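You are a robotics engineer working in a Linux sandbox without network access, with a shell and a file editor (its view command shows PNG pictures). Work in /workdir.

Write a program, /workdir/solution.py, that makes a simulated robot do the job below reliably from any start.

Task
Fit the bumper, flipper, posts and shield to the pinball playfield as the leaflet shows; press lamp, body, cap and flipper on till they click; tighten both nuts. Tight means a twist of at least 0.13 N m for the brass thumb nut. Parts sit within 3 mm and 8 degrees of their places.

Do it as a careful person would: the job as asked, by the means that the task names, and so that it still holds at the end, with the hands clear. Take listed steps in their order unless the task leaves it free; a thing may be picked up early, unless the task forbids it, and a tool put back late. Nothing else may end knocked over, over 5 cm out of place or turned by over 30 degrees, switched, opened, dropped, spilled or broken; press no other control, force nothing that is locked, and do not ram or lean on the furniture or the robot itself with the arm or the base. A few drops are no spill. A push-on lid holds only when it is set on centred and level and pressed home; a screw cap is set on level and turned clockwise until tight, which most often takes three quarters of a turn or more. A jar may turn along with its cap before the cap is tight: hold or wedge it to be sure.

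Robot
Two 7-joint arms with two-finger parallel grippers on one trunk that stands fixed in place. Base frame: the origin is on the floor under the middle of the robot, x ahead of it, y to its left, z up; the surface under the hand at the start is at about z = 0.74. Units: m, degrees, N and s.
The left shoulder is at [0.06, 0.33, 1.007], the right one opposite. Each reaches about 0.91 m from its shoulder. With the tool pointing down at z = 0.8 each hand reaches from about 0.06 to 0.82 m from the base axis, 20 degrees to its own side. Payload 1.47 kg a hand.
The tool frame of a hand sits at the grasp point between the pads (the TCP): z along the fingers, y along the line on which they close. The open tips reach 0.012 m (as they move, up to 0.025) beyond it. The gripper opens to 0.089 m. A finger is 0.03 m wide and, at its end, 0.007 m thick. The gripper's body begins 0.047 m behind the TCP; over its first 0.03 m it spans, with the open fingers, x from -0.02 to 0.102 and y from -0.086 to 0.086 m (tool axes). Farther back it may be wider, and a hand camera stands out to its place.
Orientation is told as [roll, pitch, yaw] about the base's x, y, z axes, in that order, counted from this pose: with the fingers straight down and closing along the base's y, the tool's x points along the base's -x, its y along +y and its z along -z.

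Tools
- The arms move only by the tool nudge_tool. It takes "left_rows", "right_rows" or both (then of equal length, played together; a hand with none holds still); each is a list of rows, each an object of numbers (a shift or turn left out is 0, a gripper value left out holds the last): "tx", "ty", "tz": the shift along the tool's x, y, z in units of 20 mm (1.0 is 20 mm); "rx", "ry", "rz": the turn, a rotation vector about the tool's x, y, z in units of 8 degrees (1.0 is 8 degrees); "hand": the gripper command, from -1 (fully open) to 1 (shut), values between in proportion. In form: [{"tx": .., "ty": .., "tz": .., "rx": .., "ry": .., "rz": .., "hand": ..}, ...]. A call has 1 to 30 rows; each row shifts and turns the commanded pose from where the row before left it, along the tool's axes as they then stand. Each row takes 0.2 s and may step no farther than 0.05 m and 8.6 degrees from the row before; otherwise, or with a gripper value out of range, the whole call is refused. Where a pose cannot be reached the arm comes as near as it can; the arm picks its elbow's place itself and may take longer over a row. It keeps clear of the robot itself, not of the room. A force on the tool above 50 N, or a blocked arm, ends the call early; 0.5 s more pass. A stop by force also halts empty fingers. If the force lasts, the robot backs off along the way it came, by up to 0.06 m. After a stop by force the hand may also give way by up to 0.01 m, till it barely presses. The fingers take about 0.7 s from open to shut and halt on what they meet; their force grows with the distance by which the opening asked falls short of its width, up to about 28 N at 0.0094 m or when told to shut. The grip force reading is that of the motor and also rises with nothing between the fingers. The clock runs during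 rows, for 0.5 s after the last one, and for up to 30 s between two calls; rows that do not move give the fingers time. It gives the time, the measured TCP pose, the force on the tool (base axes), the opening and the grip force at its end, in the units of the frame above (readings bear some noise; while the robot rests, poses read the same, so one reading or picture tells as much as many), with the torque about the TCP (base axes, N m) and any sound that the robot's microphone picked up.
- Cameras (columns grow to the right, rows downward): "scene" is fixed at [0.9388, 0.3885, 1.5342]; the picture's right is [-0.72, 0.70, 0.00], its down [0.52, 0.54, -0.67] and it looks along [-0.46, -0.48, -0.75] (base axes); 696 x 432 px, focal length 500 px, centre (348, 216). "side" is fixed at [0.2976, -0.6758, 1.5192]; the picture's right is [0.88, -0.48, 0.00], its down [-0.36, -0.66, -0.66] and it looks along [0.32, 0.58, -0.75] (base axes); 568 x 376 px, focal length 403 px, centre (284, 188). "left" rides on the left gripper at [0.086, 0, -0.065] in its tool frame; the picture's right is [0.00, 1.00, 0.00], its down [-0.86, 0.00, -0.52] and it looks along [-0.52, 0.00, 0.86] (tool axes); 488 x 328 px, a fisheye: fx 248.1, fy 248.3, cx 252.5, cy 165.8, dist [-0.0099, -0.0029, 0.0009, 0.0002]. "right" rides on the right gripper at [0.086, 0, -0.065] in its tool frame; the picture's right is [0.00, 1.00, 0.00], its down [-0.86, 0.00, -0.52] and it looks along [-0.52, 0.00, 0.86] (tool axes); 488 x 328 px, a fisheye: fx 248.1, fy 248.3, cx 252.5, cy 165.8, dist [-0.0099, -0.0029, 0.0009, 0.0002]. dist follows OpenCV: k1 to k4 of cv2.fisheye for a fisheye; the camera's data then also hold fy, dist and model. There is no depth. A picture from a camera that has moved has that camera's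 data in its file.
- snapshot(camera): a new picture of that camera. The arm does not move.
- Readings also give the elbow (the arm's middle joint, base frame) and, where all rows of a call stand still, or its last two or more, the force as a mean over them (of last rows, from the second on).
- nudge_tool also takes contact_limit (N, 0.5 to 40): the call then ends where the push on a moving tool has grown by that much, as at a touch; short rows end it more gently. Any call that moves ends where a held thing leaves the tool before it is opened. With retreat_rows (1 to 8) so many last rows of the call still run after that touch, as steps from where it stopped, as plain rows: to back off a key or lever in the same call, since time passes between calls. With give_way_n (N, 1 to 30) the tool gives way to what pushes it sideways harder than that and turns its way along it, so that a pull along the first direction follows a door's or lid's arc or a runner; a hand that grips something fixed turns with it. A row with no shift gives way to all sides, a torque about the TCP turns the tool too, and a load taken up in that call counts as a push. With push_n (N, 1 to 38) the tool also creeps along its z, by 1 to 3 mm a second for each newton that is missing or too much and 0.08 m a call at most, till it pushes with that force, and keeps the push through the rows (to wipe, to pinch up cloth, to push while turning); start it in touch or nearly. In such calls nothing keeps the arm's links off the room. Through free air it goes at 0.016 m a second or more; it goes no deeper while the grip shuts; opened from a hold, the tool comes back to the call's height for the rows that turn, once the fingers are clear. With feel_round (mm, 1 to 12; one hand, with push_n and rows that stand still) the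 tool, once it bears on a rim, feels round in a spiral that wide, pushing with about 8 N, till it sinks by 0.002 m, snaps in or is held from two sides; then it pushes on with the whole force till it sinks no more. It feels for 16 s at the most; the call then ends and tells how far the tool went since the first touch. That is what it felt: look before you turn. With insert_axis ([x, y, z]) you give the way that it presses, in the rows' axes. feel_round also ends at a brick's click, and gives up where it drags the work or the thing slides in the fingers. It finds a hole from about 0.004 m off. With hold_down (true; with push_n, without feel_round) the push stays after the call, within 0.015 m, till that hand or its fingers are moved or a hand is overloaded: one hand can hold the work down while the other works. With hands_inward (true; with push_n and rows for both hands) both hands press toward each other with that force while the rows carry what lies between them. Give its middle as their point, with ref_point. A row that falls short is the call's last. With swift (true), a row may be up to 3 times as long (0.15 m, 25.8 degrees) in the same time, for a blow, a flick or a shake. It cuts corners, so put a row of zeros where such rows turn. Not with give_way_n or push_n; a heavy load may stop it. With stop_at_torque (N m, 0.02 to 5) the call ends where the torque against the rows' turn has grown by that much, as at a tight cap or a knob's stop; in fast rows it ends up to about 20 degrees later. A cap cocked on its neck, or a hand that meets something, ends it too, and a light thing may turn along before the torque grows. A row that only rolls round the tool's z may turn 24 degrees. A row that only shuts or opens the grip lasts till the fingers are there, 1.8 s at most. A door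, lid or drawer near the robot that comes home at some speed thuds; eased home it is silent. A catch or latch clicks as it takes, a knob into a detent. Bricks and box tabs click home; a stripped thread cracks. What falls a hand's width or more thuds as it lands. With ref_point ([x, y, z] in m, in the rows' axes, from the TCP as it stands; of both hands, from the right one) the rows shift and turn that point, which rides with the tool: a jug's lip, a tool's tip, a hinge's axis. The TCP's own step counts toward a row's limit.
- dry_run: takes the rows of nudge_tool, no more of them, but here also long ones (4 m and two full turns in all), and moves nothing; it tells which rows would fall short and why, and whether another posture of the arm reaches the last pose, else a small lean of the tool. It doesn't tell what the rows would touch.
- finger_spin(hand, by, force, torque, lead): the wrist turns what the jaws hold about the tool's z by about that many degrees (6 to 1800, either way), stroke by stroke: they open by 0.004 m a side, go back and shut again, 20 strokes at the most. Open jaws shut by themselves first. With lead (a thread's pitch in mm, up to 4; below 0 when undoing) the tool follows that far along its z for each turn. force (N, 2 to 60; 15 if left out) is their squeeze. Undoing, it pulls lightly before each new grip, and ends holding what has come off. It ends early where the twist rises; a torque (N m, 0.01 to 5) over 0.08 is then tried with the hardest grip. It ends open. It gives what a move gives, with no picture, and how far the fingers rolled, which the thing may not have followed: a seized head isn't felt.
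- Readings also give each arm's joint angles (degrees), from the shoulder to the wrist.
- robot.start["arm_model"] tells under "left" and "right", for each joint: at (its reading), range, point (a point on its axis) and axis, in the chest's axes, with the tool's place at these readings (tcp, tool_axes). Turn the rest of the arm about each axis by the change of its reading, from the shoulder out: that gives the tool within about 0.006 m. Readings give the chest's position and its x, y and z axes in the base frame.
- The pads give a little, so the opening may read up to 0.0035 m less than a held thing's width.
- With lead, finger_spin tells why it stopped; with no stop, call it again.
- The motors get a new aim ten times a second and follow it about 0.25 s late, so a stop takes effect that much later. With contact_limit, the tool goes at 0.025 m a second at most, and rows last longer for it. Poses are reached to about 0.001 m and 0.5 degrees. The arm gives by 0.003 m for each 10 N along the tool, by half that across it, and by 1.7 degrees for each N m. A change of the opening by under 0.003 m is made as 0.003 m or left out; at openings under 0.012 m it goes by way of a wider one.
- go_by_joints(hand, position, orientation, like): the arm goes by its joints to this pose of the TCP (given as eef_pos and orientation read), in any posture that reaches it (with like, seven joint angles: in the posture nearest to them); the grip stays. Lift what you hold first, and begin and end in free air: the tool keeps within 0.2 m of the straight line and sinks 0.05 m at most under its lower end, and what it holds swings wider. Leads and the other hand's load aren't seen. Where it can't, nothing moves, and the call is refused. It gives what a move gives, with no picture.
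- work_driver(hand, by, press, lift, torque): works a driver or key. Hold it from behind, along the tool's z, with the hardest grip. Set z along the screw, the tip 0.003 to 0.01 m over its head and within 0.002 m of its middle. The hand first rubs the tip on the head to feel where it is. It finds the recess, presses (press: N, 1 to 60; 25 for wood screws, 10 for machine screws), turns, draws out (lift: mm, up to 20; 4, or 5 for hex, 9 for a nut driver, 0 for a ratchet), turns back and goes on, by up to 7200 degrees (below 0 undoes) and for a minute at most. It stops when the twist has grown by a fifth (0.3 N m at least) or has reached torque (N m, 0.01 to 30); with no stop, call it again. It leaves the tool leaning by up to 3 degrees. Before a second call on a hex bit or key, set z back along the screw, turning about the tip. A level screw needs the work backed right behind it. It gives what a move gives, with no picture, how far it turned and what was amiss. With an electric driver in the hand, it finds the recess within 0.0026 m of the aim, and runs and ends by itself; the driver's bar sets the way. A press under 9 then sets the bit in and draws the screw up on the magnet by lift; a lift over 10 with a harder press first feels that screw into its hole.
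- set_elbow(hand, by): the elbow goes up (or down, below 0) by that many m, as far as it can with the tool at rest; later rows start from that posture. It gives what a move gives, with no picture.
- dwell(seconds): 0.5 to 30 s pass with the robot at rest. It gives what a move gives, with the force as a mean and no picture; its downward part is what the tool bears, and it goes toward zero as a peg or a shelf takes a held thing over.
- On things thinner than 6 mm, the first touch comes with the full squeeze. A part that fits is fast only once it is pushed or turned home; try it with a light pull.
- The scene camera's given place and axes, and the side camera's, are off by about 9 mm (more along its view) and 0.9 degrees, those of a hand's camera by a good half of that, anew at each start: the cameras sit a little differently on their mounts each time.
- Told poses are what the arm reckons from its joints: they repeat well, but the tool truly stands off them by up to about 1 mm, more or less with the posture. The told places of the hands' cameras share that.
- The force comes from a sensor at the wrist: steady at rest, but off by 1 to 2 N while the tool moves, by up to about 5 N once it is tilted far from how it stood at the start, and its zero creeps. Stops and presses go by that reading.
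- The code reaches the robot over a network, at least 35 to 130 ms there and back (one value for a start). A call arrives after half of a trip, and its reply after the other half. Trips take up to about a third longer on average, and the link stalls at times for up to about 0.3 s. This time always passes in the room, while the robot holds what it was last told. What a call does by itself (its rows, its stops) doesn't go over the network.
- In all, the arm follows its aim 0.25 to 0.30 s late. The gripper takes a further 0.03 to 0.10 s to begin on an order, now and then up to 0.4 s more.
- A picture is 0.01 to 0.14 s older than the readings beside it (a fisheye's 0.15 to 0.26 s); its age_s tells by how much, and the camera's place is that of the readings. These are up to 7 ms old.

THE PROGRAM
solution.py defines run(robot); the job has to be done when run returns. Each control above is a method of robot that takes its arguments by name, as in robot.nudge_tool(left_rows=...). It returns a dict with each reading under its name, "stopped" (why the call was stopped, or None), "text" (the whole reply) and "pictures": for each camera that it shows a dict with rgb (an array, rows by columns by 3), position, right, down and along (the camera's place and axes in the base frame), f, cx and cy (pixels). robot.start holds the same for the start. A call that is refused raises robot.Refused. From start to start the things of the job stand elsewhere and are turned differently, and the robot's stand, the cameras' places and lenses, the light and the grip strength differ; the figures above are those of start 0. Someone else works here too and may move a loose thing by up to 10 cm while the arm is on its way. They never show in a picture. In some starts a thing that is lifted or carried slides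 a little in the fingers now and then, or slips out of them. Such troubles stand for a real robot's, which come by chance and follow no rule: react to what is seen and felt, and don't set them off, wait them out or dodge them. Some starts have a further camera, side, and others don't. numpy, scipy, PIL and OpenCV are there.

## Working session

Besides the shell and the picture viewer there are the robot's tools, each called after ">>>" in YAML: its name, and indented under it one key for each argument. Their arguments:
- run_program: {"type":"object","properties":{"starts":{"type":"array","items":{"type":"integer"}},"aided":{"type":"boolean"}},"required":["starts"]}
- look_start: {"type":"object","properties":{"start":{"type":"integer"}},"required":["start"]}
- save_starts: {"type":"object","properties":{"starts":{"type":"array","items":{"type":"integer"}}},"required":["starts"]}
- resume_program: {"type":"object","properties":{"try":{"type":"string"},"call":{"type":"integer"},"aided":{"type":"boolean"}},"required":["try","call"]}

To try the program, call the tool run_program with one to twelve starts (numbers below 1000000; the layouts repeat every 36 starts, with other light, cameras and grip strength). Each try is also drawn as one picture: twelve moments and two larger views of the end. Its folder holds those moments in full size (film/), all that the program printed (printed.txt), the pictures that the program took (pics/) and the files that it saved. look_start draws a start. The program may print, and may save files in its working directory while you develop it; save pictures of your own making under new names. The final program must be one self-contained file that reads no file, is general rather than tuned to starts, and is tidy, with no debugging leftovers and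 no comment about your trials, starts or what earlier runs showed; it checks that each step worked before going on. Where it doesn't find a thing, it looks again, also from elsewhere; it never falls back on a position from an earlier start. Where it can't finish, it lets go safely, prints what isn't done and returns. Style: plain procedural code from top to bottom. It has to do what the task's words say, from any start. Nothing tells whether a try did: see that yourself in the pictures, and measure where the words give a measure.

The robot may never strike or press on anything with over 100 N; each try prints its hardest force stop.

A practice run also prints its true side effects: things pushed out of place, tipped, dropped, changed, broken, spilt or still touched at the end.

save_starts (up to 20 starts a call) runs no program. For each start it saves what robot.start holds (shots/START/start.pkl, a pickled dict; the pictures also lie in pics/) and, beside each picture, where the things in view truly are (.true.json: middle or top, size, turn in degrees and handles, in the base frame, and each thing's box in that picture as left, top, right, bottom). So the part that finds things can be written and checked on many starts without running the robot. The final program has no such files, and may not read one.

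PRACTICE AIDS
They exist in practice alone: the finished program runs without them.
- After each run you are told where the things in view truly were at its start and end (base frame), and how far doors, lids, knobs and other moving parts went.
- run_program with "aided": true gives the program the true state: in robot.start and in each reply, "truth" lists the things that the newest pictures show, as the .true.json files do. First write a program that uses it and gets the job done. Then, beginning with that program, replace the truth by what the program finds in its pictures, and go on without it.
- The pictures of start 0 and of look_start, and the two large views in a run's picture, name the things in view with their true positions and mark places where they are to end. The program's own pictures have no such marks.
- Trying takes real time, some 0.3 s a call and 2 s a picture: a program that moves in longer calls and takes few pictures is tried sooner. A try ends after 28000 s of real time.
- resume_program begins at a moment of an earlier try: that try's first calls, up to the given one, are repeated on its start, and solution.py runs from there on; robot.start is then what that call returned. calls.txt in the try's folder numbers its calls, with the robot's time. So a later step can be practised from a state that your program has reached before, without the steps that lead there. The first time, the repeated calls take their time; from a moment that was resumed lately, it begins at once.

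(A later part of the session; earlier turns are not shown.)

>>> run_program:
  starts: [268,269,270,271,272,273,274,275,276,277,278,279]

```text
start 268: the program ran to its end; ended at 1419 s after 866 calls; force stops 0; side effects: none; picture: runs/054_start268/film.png
truly, at the start (base frame, m): pinball playfield piece middle [0.629, 0.06, 0.775], turned -2.0 degrees; skirt spring middle [0.589, 0.267, 0.744], turned 89.0 degrees; yellow bumper skirt middle [0.456, 0.287, 0.748], turned -93.0 degrees; kicker ring middle [0.77, 0.415, 0.753], turned 130.0 degrees; green star post middle [0.575, -0.146, 0.752], turned 155.0 degrees; green star post middle [0.654, -0.148, 0.752], turned -110.0 degrees; green star post middle [0.442, -0.021, 0.752], turned 141.0 degrees; orange slingshot shield middle [0.805, -0.097, 0.759], turned -60.0 degrees; orange bumper lamp middle [0.414, 0.464, 0.746], turned -113.0 degrees; white bumper body middle [0.565, 0.381, 0.755], turned -169.0 degrees; red bumper cap middle [0.518, 0.219, 0.75], turned -158.0 degrees; flipper bat middle [0.856, -0.214, 0.751], turned 163.0 degrees; brass thumb nut middle [0.708, -0.231, 0.746], turned 58.0 degrees; brass thumb nut middle [0.736, -0.148, 0.746], turned 167.0 degrees; drilled oak block middle [0.648, 0.38, 0.749], turned -76.0 degrees
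truly, at the end (base frame, m): pinball playfield piece middle [0.629, 0.058, 0.775], turned -3.0 degrees; skirt spring middle [0.558, 0.082, 0.778], turned 56.0 degrees; yellow bumper skirt middle [0.558, 0.081, 0.785], turned -125.0 degrees; kicker ring middle [0.558, 0.083, 0.782], turned -3.0 degrees; green star post middle [0.732, 0.071, 0.786], turned -179.0 degrees; green star post middle [0.74, 0.115, 0.786], turned -82.0 degrees; green star post middle [0.69, 0.114, 0.786], turned 153.0 degrees; orange slingshot shield middle [0.715, 0.095, 0.799], turned -3.0 degrees; orange bumper lamp middle [0.558, 0.082, 0.812], turned 73.0 degrees; white bumper body middle [0.558, 0.082, 0.811], turned 98.0 degrees; red bumper cap middle [0.558, 0.082, 0.83], turned 169.0 degrees; flipper bat middle [0.692, 0.01, 0.787], turned -4.0 degrees; brass thumb nut middle [0.74, 0.115, 0.807], turned -45.0 degrees; brass thumb nut middle [0.732, 0.072, 0.807], turned -155.0 degrees; red player middle [0.346, 0.678, 0.75], turned -76.0 degrees; cracked player middle [0.453, 0.581, 0.75], turned -76.0 degrees
All parts are fitted.

start 269: the program ran to its end; ended at 1050 s after 669 calls; force stops 0; side effects: none; picture: runs/054_start269/film.png
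truly, at the start (base frame, m): pinball playfield piece middle [0.641, 0.004, 0.775], turned 93.0 degrees; skirt spring middle [0.631, 0.275, 0.744], turned -72.0 degrees; yellow bumper skirt middle [0.445, 0.266, 0.748], turned -53.0 degrees; kicker ring middle [0.707, 0.241, 0.758], turned 44.0 degrees; green star post middle [0.468, -0.055, 0.752], turned 150.0 degrees; green star post middle [0.601, -0.223, 0.752], turned -68.0 degrees; green star post middle [0.652, -0.275, 0.752], turned 6.0 degrees; orange slingshot shield middle [0.72, -0.203, 0.759], turned -103.0 degrees; orange bumper lamp middle [0.788, 0.261, 0.746], turned 107.0 degrees; white bumper body middle [0.542, 0.229, 0.755], turned 54.0 degrees; red bumper cap middle [0.478, 0.386, 0.75], turned 145.0 degrees; flipper bat middle [0.45, -0.18, 0.751], turned 9.0 degrees; brass thumb nut middle [0.562, -0.272, 0.746], turned -134.0 degrees; brass thumb nut middle [0.518, -0.202, 0.746], turned -54.0 degrees; drilled oak block middle [0.707, 0.268, 0.749], turned -79.0 degrees; cracked player middle [0.58, 0.516, 0.75], turned -91.0 degrees
truly, at the end (base frame, m): pinball playfield piece middle [0.64, 0.005, 0.775], turned 92.0 degrees; yellow bumper skirt middle [0.623, -0.068, 0.785], turned -89.0 degrees; kicker ring middle [0.621, -0.068, 0.782], turned -88.0 degrees; green star post middle [0.579, 0.061, 0.786], turned 168.0 degrees; green star post middle [0.573, 0.11, 0.786], turned -21.0 degrees; green star post middle [0.618, 0.106, 0.786], turned 38.0 degrees; orange slingshot shield middle [0.596, 0.087, 0.799], turned 92.0 degrees; orange bumper lamp middle [0.623, -0.068, 0.812], turned -25.0 degrees; white bumper body middle [0.623, -0.068, 0.811], turned 117.0 degrees;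 red bumper cap middle [0.623, -0.068, 0.83], turned 87.0 degrees; flipper bat middle [0.683, 0.072, 0.787], turned 93.0 degrees; brass thumb nut middle [0.574, 0.11, 0.807], turned -148.0 degrees; brass thumb nut middle [0.618, 0.106, 0.807], turned -56.0 degrees; red player middle [0.503, 0.638, 0.75], turned -91.0 degrees
All parts are fitted.

start 270: the program ran to its end; ended at 1028 s after 652 calls; force stops 0; side effects: none; picture: runs/054_start270/film.png
truly, at the start (base frame, m): pinball playfield piece middle [0.654, 0.068, 0.775], turned -100.0 degrees; skirt spring middle [0.459, 0.031, 0.744], turned -172.0 degrees; yellow bumper skirt middle [0.597, 0.355, 0.748], turned -39.0 degrees; kicker ring middle [0.52, 0.268, 0.753], turned -4.0 degrees; green star post middle [0.793, 0.114, 0.752], turned -13.0 degrees; green star post middle [0.494, -0.048, 0.752], turned -11.0 degrees; green star post middle [0.467, -0.182, 0.752], turned -112.0 degrees; orange slingshot shield middle [0.59, -0.197, 0.759], turned -126.0 degrees; orange bumper lamp middle [0.827, 0.047, 0.746], turned 50.0 degrees; white bumper body middle [0.493, 0.108, 0.755], turned 150.0 degrees; red bumper cap middle [0.572, 0.475, 0.75], turned -109.0 degrees; flipper bat middle [0.733, -0.205, 0.751], turned -23.0 degrees; brass thumb nut middle [0.594, -0.275, 0.746], turned -129.0 degrees; brass thumb nut middle [0.761, -0.13, 0.746], turned 61.0 degrees; round oak rest middle [0.591, -0.206, 0.749], turned -126.0 degrees; drilled oak block middle [0.756, 0.315, 0.749], turned -92.0 degrees
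truly, at the end (base frame, m): pinball playfield piece middle [0.653, 0.069, 0.775], turned -101.0 degrees; skirt spring middle [0.686, 0.136, 0.778], turned 178.0 degrees; yellow bumper skirt middle [0.686, 0.135, 0.785], turned -50.0 degrees; kicker ring middle [0.687, 0.136, 0.782], turned 80.0 degrees; green star post middle [0.693, -0.049, 0.786], turned 6.0 degrees; green star post middle [0.651, -0.035, 0.786], turned -22.0 degrees; green star post middle [0.699, 0.0, 0.786], turned -93.0 degrees; orange slingshot shield middle [0.677, -0.021, 0.799], turned -101.0 degrees; orange bumper lamp middle [0.686, 0.136, 0.812], turned 30.0 degrees; white bumper body middle [0.686, 0.136, 0.811], turned 170.0 degrees; red bumper cap middle [0.686, 0.136, 0.83], turned -135.0 degrees; flipper bat middle [0.596, 0.013, 0.787], turned -102.0 degrees; brass thumb nut middle [0.694, -0.049, 0.807], turned -159.0 degrees; brass thumb nut middle [0.652, -0.035, 0.807], turned 49.0 degrees
All parts are fitted.

start 271: the program ran to its end; ended at 1042 s after 674 calls; force stops 0; side effects: none; picture: runs/054_start271/film.png
truly, at the start (base frame, m): pinball playfield piece middle [0.604, -0.04, 0.775], turned -108.0 degrees; skirt spring middle [0.543, 0.222, 0.744], turned -31.0 degrees; yellow bumper skirt middle [0.459, -0.002, 0.748], turned -66.0 degrees; kicker ring middle [0.626, 0.175, 0.753], turned 47.0 degrees; green star post middle [0.498, 0.083, 0.752], turned 0.0 degrees; green star post middle [0.444, -0.186, 0.752], turned 126.0 degrees; green star post middle [0.396, -0.181, 0.752], turned 132.0 degrees; orange slingshot shield middle [0.566, -0.257, 0.759], turned -106.0 degrees; orange bumper lamp middle [0.82, 0.05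, 0.746], turned 73.0 degrees; white bumper body middle [0.558, 0.3, 0.755], turned -24.0 degrees; red bumper cap middle [0.689, 0.296, 0.75], turned 71.0 degrees; flipper bat middle [0.376, -0.303, 0.751], turned -99.0 degrees; brass thumb nut middle [0.432, -0.368, 0.746], turned 45.0 degrees; brass thumb nut middle [0.654, -0.303, 0.746], turned -155.0 degrees; round oak rest middle [0.57, -0.264, 0.749], turned -106.0 degrees; drilled oak block middle [0.759, 0.181, 0.749], turned -104.0 degrees
truly, at the end (base frame, m): pinball playfield piece middle [0.604, -0.041, 0.775], turned -109.0 degrees; skirt spring middle [0.645, 0.021, 0.778], turned -34.0 degrees; yellow bumper skirt middle [0.646, 0.021, 0.785], turned -54.0 degrees; kicker ring middle [0.644, 0.021, 0.782], turned 71.0 degrees; green star post middle [0.64, -0.115, 0.786], turned -33.0 degrees; green star post middle [0.588, -0.144, 0.786], turned 123.0 degrees; green star post middle [0.628, -0.164, 0.786], turned 113.0 degrees; orange slingshot shield middle [0.615, -0.133, 0.799], turned -109.0 degrees; orange bumper lamp middle [0.645, 0.021, 0.812], turned 96.0 degrees; white bumper body middle [0.645, 0.021, 0.811], turned -58.0 degrees; red bumper cap middle [0.645, 0.021, 0.83], turned 37.0 degrees; flipper bat middle [0.539, -0.089, 0.787], turned -108.0 degrees; brass thumb nut middle [0.628, -0.163, 0.807], turned 8.0 degrees; brass thumb nut middle [0.588, -0.144, 0.807], turned -162.0 degrees
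All parts are fitted.

start 272: the program ran to its end; ended at 1035 s after 652 calls; force stops 0; side effects: none; picture: runs/054_start272/film.png
truly, at the start (base frame, m): pinball playfield piece middle [0.638, -0.018, 0.775], turned -88.0 degrees; skirt spring middle [0.867, 0.249, 0.744], turned 110.0 degrees; yellow bumper skirt middle [0.465, 0.198, 0.748], turned -53.0 degrees; kicker ring middle [0.7, 0.401, 0.753], turned -96.0 degrees; green star post middle [0.503, -0.229, 0.752], turned -103.0 degrees; green star post middle [0.486, -0.356, 0.752], turned -161.0 degrees; green star post middle [0.801, -0.117, 0.752], turned -94.0 degrees; orange slingshot shield middle [0.687, -0.253, 0.759], turned -102.0 degrees; orange bumper lamp middle [0.57, 0.201, 0.746], turned -13.0 degrees; white bumper body middle [0.483, -0.044, 0.755], turned -35.0 degrees; red bumper cap middle [0.592, 0.313, 0.75], turned -138.0 degrees; flipper bat middle [0.598, -0.239, 0.751], turned -88.0 degrees; brass thumb nut middle [0.723, -0.365, 0.746], turned 166.0 degrees; brass thumb nut middle [0.907, -0.343, 0.746], turned 4.0 degrees; drilled oak block middle [0.722, 0.251, 0.749], turned -88.0 degrees; cracked player middle [0.573, 0.487, 0.75], turned -88.0 degrees
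truly, at the end (base frame, m): pinball playfield piece middle [0.637, -0.018, 0.775], turned -88.0 degrees; yellow bumper skirt middle [0.655, 0.054, 0.785], turned -66.0 degrees; kicker ring middle [0.653, 0.055, 0.782], turned -88.0 degrees; green star post middle [0.697, -0.074, 0.786], turned -101.0 degrees; green star post middle [0.658, -0.12, 0.786], turned -143.0 degrees; green star post middle [0.703, -0.124, 0.786], turned -92.0 degrees; orange slingshot shield middle [0.68, -0.1, 0.799], turned -88.0 degrees; orange bumper lamp middle [0.655, 0.054, 0.812], turned 57.0 degrees; white bumper body middle [0.655, 0.054, 0.811], turned -17.0 degrees; red bumper cap middle [0.655, 0.054, 0.83], turned -166.0 degrees; flipper bat middle [0.593, -0.086, 0.787], turned -86.0 degrees; brass thumb nut middle [0.658, -0.12, 0.807], turned -165.0 degrees; brass thumb nut middle [0.703, -0.124, 0.807], turned -58.0 degrees; red player middle [0.488, 0.604, 0.75], turned -88.0 degrees
All parts are fitted.

start 273: the program ran to its end; ended at 1103 s after 765 calls; force stops 0; side effects: none; picture: runs/054_start273/film.png
truly, at the start (base frame, m): pinball playfield piece middle [0.652, 0.128, 0.775], turned -78.0 degrees; skirt spring middle [0.501, 0.021, 0.744], turned 69.0 degrees; yellow bumper skirt middle [0.43, 0.266, 0.748], turned -144.0 degrees; kicker ring middle [0.654, 0.4, 0.766], turned -98.0 degrees; green star post middle [0.662, -0.238, 0.752], turned 32.0 degrees; green star post middle [0.444, 0.072, 0.752], turned 119.0 degrees; green star post middle [0.681, -0.052, 0.752], turned -101.0 degrees; orange slingshot shield middle [0.679, -0.155, 0.759], turned -94.0 degrees; orange bumper lamp middle [0.482, 0.083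, 0.746], turned 132.0 degrees; white bumper body middle [0.526, 0.328, 0.755], turned -84.0 degrees; red bumper cap middle [0.435, 0.176, 0.75], turned -158.0 degrees; flipper bat middle [0.501, -0.161, 0.751], turned 149.0 degrees; brass thumb nut middle [0.777, -0.056, 0.746], turned 101.0 degrees; brass thumb nut middle [0.775, -0.163, 0.746], turned 26.0 degrees; drilled oak block middle [0.652, 0.378, 0.749], turned -98.0 degrees; cracked player middle [0.496, 0.593, 0.75], turned -81.0 degrees
truly, at the end (base frame, m): pinball playfield piece middle [0.646, 0.13, 0.775], turned -81.0 degrees; skirt spring middle [0.655, 0.204, 0.778], turned 78.0 degrees; yellow bumper skirt middle [0.655, 0.204, 0.785], turned -105.0 degrees; kicker ring middle [0.656, 0.205, 0.782], turned -81.0 degrees; green star post middle [0.725, 0.034, 0.786], turned -3.0 degrees; green star post middle [0.68, 0.032, 0.786], turned 128.0 degrees; green star post middle [0.713, 0.083, 0.786], turned -62.0 degrees; orange slingshot shield middle [0.699, 0.055, 0.799], turned -81.0 degrees; orange bumper lamp middle [0.654, 0.204, 0.812], turned 84.0 degrees; white bumper body middle [0.654, 0.204, 0.811], turned -105.0 degrees; red bumper cap middle [0.654, 0.204, 0.83], turned -164.0 degrees; flipper bat middle [0.611, 0.058, 0.787], turned -81.0 degrees; brass thumb nut middle [0.725, 0.033, 0.807], turned 62.0 degrees; brass thumb nut middle [0.68, 0.032, 0.807], turned 17.0 degrees; red player middle [0.398, 0.699, 0.75], turned -81.0 degrees; cracked player middle [0.496, 0.593, 0.75], turned -81.0 degrees
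All parts are fitted.

start 274: the program ran to its end; ended at 979 s after 630 calls; force stops 0; side effects: none; picture: runs/054_start274/film.png
truly, at the start (base frame, m): pinball playfield piece middle [0.579, 0.037, 0.775], turned 159.0 degrees; skirt spring middle [0.525, 0.246, 0.744], turned -153.0 degrees; yellow bumper skirt middle [0.434, 0.256, 0.748], turned 131.0 degrees; kicker ring middle [0.803, 0.261, 0.753], turned 109.0 degrees; green star post middle [0.724, -0.179, 0.752], turned -50.0 degrees; green star post middle [0.441, -0.144, 0.752], turned 158.0 degrees; green star post middle [0.59, -0.134, 0.752], turned -49.0 degrees; orange slingshot shield middle [0.676, -0.25, 0.759], turned -96.0 degrees; orange bumper lamp middle [0.381, 0.356, 0.746], turned 95.0 degrees; white bumper body middle [0.622, 0.226, 0.755], turned -100.0 degrees; red bumper cap middle [0.501, 0.356, 0.75], turned 16.0 degrees; flipper bat middle [0.58, -0.264, 0.751], turned -66.0 degrees; brass thumb nut middle [0.44, -0.269, 0.746], turned 86.0 degrees; brass thumb nut middle [0.59, -0.339, 0.746], turned -79.0 degrees; round oak rest middle [0.682, -0.256, 0.749], turned -96.0 degrees
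truly, at the end (base frame, m): pinball playfield piece middle [0.577, 0.038, 0.775], turned 159.0 degrees; skirt spring middle [0.638, -0.007, 0.778], turned -174.0 degrees; yellow bumper skirt middle [0.638, -0.007, 0.785], turned 95.0 degrees; kicker ring middle [0.638, -0.005, 0.782], turned 159.0 degrees; green star post middle [0.454, 0.018, 0.786], turned -42.0 degrees; green star post middle [0.476, 0.057, 0.786], turned 167.0 degrees; green star post middle [0.503, 0.004, 0.786], turned -24.0 degrees; orange slingshot shield middle [0.486, 0.03, 0.799], turned 159.0 degrees; orange bumper lamp middle [0.638, -0.007, 0.812], turned 114.0 degrees; white bumper body middle [0.638, -0.007, 0.811], turned 177.0 degrees; red bumper cap middle [0.638, -0.007, 0.83], turned -20.0 degrees; flipper bat middle [0.532, 0.104, 0.787], turned 159.0 degrees; brass thumb nut middle [0.454, 0.018, 0.807], turned 106.0 degrees; brass thumb nut middle [0.476, 0.057, 0.807], turned -100.0 degrees; red player middle [0.449, 0.624, 0.75], turned -86.0 degrees; red player middle [0.528, 0.629, 0.75], turned -86.0 degrees
All parts are fitted.

start 275: the program ran to its end; ended at 1123 s after 672 calls; force stops 0; side effects: none; picture: runs/054_start275/film.png
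truly, at the start (base frame, m): pinball playfield piece middle [0.642, -0.139, 0.775], turned -98.0 degrees; skirt spring middle [0.65, 0.067, 0.744], turned 155.0 degrees; yellow bumper skirt middle [0.501, 0.239, 0.748], turned 43.0 degrees; kicker ring middle [0.825, 0.149, 0.753], turned -172.0 degrees; green star post middle [0.758, -0.165, 0.752], turned -7.0 degrees; green star post middle [0.489, -0.29, 0.752], turned 150.0 degrees; green star post middle [0.751, -0.41, 0.752], turned -20.0 degrees; orange slingshot shield middle [0.686, -0.364, 0.759], turned -120.0 degrees; orange bumper lamp middle [0.752, 0.274, 0.746], turned 173.0 degrees; white bumper body middle [0.49, -0.161, 0.755], turned -166.0 degrees; red bumper cap middle [0.464, 0.034, 0.75], turned -12.0 degrees; flipper bat middle [0.563, -0.462, 0.751], turned -6.0 degrees; brass thumb nut middle [0.488, -0.428, 0.746], turned -132.0 degrees; brass thumb nut middle [0.578, -0.311, 0.746], turned -78.0 degrees; drilled oak block middle [0.731, 0.142, 0.749], turned -97.0 degrees; round oak rest middle [0.688, -0.373, 0.749], turned -120.0 degrees
truly, at the end (base frame, m): pinball playfield piece middle [0.641, -0.139, 0.775], turned -98.0 degrees; yellow bumper skirt middle [0.671, -0.071, 0.785], turned 19.0 degrees; kicker ring middle [0.671, -0.071, 0.782], turned 82.0 degrees; green star post middle [0.687, -0.255, 0.786], turned -30.0 degrees; green star post middle [0.69, -0.205, 0.786], turned 157.0 degrees; green star post middle [0.645, -0.243, 0.786], turned 92.0 degrees; orange slingshot shield middle [0.669, -0.227, 0.799], turned -99.0 degrees; orange bumper lamp middle [0.671, -0.071, 0.812], turned 30.0 degrees; white bumper body middle [0.671, -0.071, 0.811], turned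 -160.0 degrees; red bumper cap middle [0.671, -0.071, 0.83], turned -36.0 degrees; flipper bat middle [0.586, -0.198, 0.787], turned -97.0 degrees; brass thumb nut middle [0.644, -0.243, 0.807], turned -129.0 degrees; brass thumb nut middle [0.687, -0.255, 0.807], turned 178.0 degrees; red player middle [0.558, 0.528, 0.75], turned -97.0 degrees
All parts are fitted.

start 276: the program ran to its end; ended at 998 s after 655 calls; force stops 0; side effects: none; picture: runs/054_start276/film.png
truly, at the start (base frame, m): pinball playfield piece middle [0.675, 0.054, 0.775], turned 92.0 degrees; skirt spring middle [0.605, 0.225, 0.744], turned -114.0 degrees; yellow bumper skirt middle [0.514, 0.265, 0.748], turned -19.0 degrees; kicker ring middle [0.621, 0.472, 0.753], turned -67.0 degrees; green star post middle [0.792, -0.155, 0.752], turned -1.0 degrees; green star post middle [0.575, -0.149, 0.752], turned -61.0 degrees; green star post middle [0.539, 0.032, 0.752], turned -23.0 degrees; orange slingshot shield middle [0.645, -0.152, 0.759], turned -71.0 degrees; orange bumper lamp middle [0.533, 0.092, 0.746], turned 8.0 degrees; white bumper body middle [0.573, 0.375, 0.755], turned 11.0 degrees; red bumper cap middle [0.624, 0.289, 0.75], turned 179.0 degrees; flipper bat middle [0.526, -0.042, 0.751], turned 49.0 degrees; brass thumb nut middle [0.807, -0.001, 0.746], turned -149.0 degrees; brass thumb nut middle [0.661, -0.266, 0.746], turned -124.0 degrees; round oak rest middle [0.653, -0.156, 0.749], turned -71.0 degrees
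truly, at the end (base frame, m): pinball playfield piece middle [0.673, 0.057, 0.775], turned 92.0 degrees; yellow bumper skirt middle [0.655, -0.016, 0.785], turned -31.0 degrees; kicker ring middle [0.657, -0.015, 0.782], turned 92.0 degrees; green star post middle [0.607, 0.162, 0.786], turned 30.0 degrees; green star post middle [0.651, 0.158, 0.786], turned -29.0 degrees; green star post middle [0.612, 0.113, 0.786], turned -66.0 degrees; orange slingshot shield middle [0.63, 0.139, 0.799], turned 92.0 degrees; orange bumper lamp middle [0.655, -0.016, 0.812], turned -73.0 degrees; white bumper body middle [0.655, -0.016, 0.811], turned -18.0 degrees; red bumper cap middle [0.655, -0.016, 0.83], turned 151.0 degrees; flipper bat middle [0.716, 0.124, 0.787], turned 92.0 degrees; brass thumb nut middle [0.607, 0.162, 0.807], turned 140.0 degrees; brass thumb nut middle [0.651, 0.158, 0.807], turned -66.0 degrees
All parts are fitted.

start 277: the program ran to its end; ended at 1004 s after 672 calls; force stops 0; side effects: none; picture: runs/054_start277/film.png
truly, at the start (base frame, m): pinball playfield piece middle [0.672, -0.131, 0.775], turned 75.0 degrees; skirt spring middle [0.536, -0.042, 0.744], turned 141.0 degrees; yellow bumper skirt middle [0.57, 0.211, 0.748], turned 47.0 degrees; kicker ring middle [0.776, 0.222, 0.762], turned -81.0 degrees; green star post middle [0.488, -0.215, 0.752], turned -52.0 degrees; green star post middle [0.685, -0.328, 0.752], turned 141.0 degrees; green star post middle [0.609, -0.466, 0.752], turned 19.0 degrees; orange slingshot shield middle [0.595, -0.321, 0.759], turned -95.0 degrees; orange bumper lamp middle [0.537, 0.134, 0.746], turned 115.0 degrees; white bumper body middle [0.652, 0.099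, 0.755], turned 180.0 degrees; red bumper cap middle [0.524, 0.072, 0.75], turned -105.0 degrees; flipper bat middle [0.488, -0.418, 0.751], turned -80.0 degrees; brass thumb nut middle [0.71, -0.467, 0.746], turned 42.0 degrees; brass thumb nut middle [0.617, -0.39, 0.746], turned 67.0 degrees; round oak rest middle [0.6, -0.328, 0.749], turned -95.0 degrees; drilled oak block middle [0.799, 0.162, 0.749], turned -101.0 degrees
truly, at the end (base frame, m): pinball playfield piece middle [0.673, -0.13, 0.775], turned 74.0 degrees; yellow bumper skirt middle [0.634, -0.194, 0.785], turned 19.0 degrees; kicker ring middle [0.634, -0.194, 0.782], turned -106.0 degrees; green star post middle [0.643, -0.009, 0.786], turned -38.0 degrees; green star post middle [0.633, -0.058, 0.786], turned -173.0 degrees; green star post middle [0.683, -0.027, 0.786], turned 15.0 degrees; orange slingshot shield middle [0.656, -0.039, 0.799], turned 74.0 degrees; orange bumper lamp middle [0.634, -0.194, 0.812], turned 137.0 degrees; white bumper body middle [0.634, -0.194, 0.811], turned 119.0 degrees; red bumper cap middle [0.634, -0.194, 0.83], turned -132.0 degrees; flipper bat middle [0.735, -0.08, 0.787], turned 74.0 degrees; brass thumb nut middle [0.643, -0.01, 0.807], turned 68.0 degrees; brass thumb nut middle [0.683, -0.027, 0.807], turned 92.0 degrees
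All parts are fitted.

start 278: the program ran to its end; ended at 1096 s after 693 calls; force stops 0; side effects: none; picture: runs/054_start278/film.png
truly, at the start (base frame, m): pinball playfield piece middle [0.678, -0.088, 0.775], turned -99.0 degrees; skirt spring middle [0.543, 0.043, 0.744], turned -122.0 degrees; yellow bumper skirt middle [0.631, 0.227, 0.748], turned 23.0 degrees; kicker ring middle [0.623, 0.12, 0.753], turned -179.0 degrees; green star post middle [0.483, -0.211, 0.752], turned -24.0 degrees; green star post middle [0.543, -0.123, 0.752], turned 159.0 degrees; green star post middle [0.736, -0.39, 0.752], turned -96.0 degrees; orange slingshot shield middle [0.721, -0.291, 0.759], turned -100.0 degrees; orange bumper lamp middle [0.831, 0.036, 0.746], turned -35.0 degrees; white bumper body middle [0.727, 0.139, 0.755], turned -126.0 degrees; red bumper cap middle [0.754, 0.223, 0.75], turned 103.0 degrees; flipper bat middle [0.617, -0.281, 0.751], turned -165.0 degrees; brass thumb nut middle [0.48, -0.405, 0.746], turned -174.0 degrees; brass thumb nut middle [0.528, -0.192, 0.746], turned -46.0 degrees; round oak rest middle [0.726, -0.298, 0.749], turned -100.0 degrees
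truly, at the end (base frame, m): pinball playfield piece middle [0.677, -0.089, 0.775], turned -100.0 degrees; skirt spring middle [0.708, -0.022, 0.778], turned -147.0 degrees; yellow bumper skirt middle [0.708, -0.022, 0.785], turned 13.0 degrees; kicker ring middle [0.709, -0.022, 0.782], turned 80.0 degrees; green star post middle [0.72, -0.206, 0.786], turned -34.0 degrees; green star post middle [0.725, -0.156, 0.786], turned -179.0 degrees; green star post middle [0.677, -0.193, 0.786], turned -91.0 degrees; orange slingshot shield middle [0.702, -0.178, 0.799], turned -99.0 degrees; orange bumper lamp middle [0.709, -0.022, 0.812], turned 151.0 degrees; white bumper body middle [0.709, -0.022, 0.811], turned -136.0 degrees; red bumper cap middle [0.709, -0.022, 0.83], turned 94.0 degrees; flipper bat middle [0.62, -0.146, 0.787], turned -99.0 degrees; brass thumb nut middle [0.72, -0.206, 0.807], turned 118.0 degrees; brass thumb nut middle [0.677, -0.193, 0.807], turned -74.0 degrees
The nut slipped out of the fingers.
All parts are fitted.

start 279: the program ran to its end; ended at 866 s after 574 calls; force stops 0; side effects: none; picture: runs/054_start279/film.png
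truly, at the start (base frame, m): pinball playfield piece middle [0.624, -0.142, 0.775], turned -81.0 degrees; skirt spring middle [0.589, 0.234, 0.744], turned 51.0 degrees; yellow bumper skirt middle [0.454, -0.11, 0.748], turned 17.0 degrees; kicker ring middle [0.621, 0.097, 0.753], turned 28.0 degrees; green star post middle [0.768, -0.476, 0.752], turned 4.0 degrees; green star post middle [0.369, -0.275, 0.752], turned 91.0 degrees; green star post middle [0.711, -0.349, 0.752], turned 157.0 degrees; orange slingshot shield middle [0.616, -0.403, 0.759], turned -63.0 degrees; orange bumper lamp middle [0.474, 0.093, 0.746], turned 56.0 degrees; white bumper body middle [0.524, 0.18, 0.755], turned 79.0 degrees; red bumper cap middle [0.444, -0.011, 0.75], turned -140.0 degrees; flipper bat middle [0.43, -0.199, 0.751], turned 143.0 degrees; brass thumb nut middle [0.509, -0.447, 0.746], turned 58.0 degrees; brass thumb nut middle [0.511, -0.509, 0.746], turned 138.0 degrees; round oak rest middle [0.624, -0.406, 0.749], turned -63.0 degrees
truly, at the end (base frame, m): pinball playfield piece middle [0.623, -0.143, 0.775], turned -81.0 degrees; yellow bumper skirt middle [0.632, -0.069, 0.785], turned 10.0 degrees; kicker ring middle [0.633, -0.069, 0.782], turned -81.0 degrees; green star post middle [0.702, -0.241, 0.786], turned 57.0 degrees; green star post middle [0.656, -0.241, 0.786], turned 84.0 degrees; green star post middle [0.689, -0.192, 0.786], turned 105.0 degrees; orange slingshot shield middle [0.676, -0.219, 0.799], turned -82.0 degrees; orange bumper lamp middle [0.632, -0.069, 0.812], turned 84.0 degrees; white bumper body middle [0.632, -0.069, 0.811], turned 57.0 degrees; red bumper cap middle [0.632, -0.069, 0.83], turned -161.0 degrees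; flipper bat middle [0.588, -0.215, 0.787], turned -81.0 degrees; brass thumb nut middle [0.701, -0.24, 0.807], turned 65.0 degrees; brass thumb nut middle [0.657, -0.241, 0.807], turned 128.0 degrees; red player middle [0.552, 0.499, 0.75], turned -99.0 degrees
All parts are fitted.
```

```bash
cd /workdir; for d in runs/054_start*; do echo "== $d: $(cat $d/printed.txt | tr '\n' '|')"; done; ls runs/054_start268; head -5 runs/054_start268/calls.txt; for d in runs/054_start*; do echo "$d clicks: $(grep -ci click $d/calls.txt) thud: $(grep -ci thud $d/calls.txt) crack: $(grep -ci crack $d/calls.txt)"; done; cmp solution.py v/clean4.py && echo same
```

```text
== runs/054_start268: All parts are fitted.|
== runs/054_start269: All parts are fitted.|
== runs/054_start270: All parts are fitted.|
== runs/054_start271: All parts are fitted.|
== runs/054_start272: All parts are fitted.|
== runs/054_start273: All parts are fitted.|
== runs/054_start274: All parts are fitted.|
== runs/054_start275: All parts are fitted.|
== runs/054_start276: All parts are fitted.|
== runs/054_start277: All parts are fitted.|
== runs/054_start278: The nut slipped out of the fingers.|All parts are fitted.|
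== runs/054_start279: All parts are fitted.|
calls.txt
film
film.png
pics
printed.txt
solution.py
1 2.1 s nudge_tool
2 3.6 s go_by_joints
3 6.0 s go_by_joints
4 8.2 s go_by_joints
5 9.3 s go_by_joints
runs/054_start268 clicks: 0 thud: 0 crack: 0
runs/054_start269 clicks: 0 thud: 0 crack: 0
runs/054_start270 clicks: 0 thud: 0 crack: 0
runs/054_start271 clicks: 0 thud: 0 crack: 0
runs/054_start272 clicks: 0 thud: 0 crack: 0
runs/054_start273 clicks: 0 thud: 0 crack: 0
runs/054_start274 clicks: 0 thud: 0 crack: 0
runs/054_start275 clicks: 0 thud: 0 crack: 0
runs/054_start276 clicks: 0 thud: 0 crack: 0
runs/054_start277 clicks: 0 thud: 0 crack: 0
runs/054_start278 clicks: 0 thud: 0 crack: 0
runs/054_start279 clicks: 0 thud: 0 crack: 0
same
```

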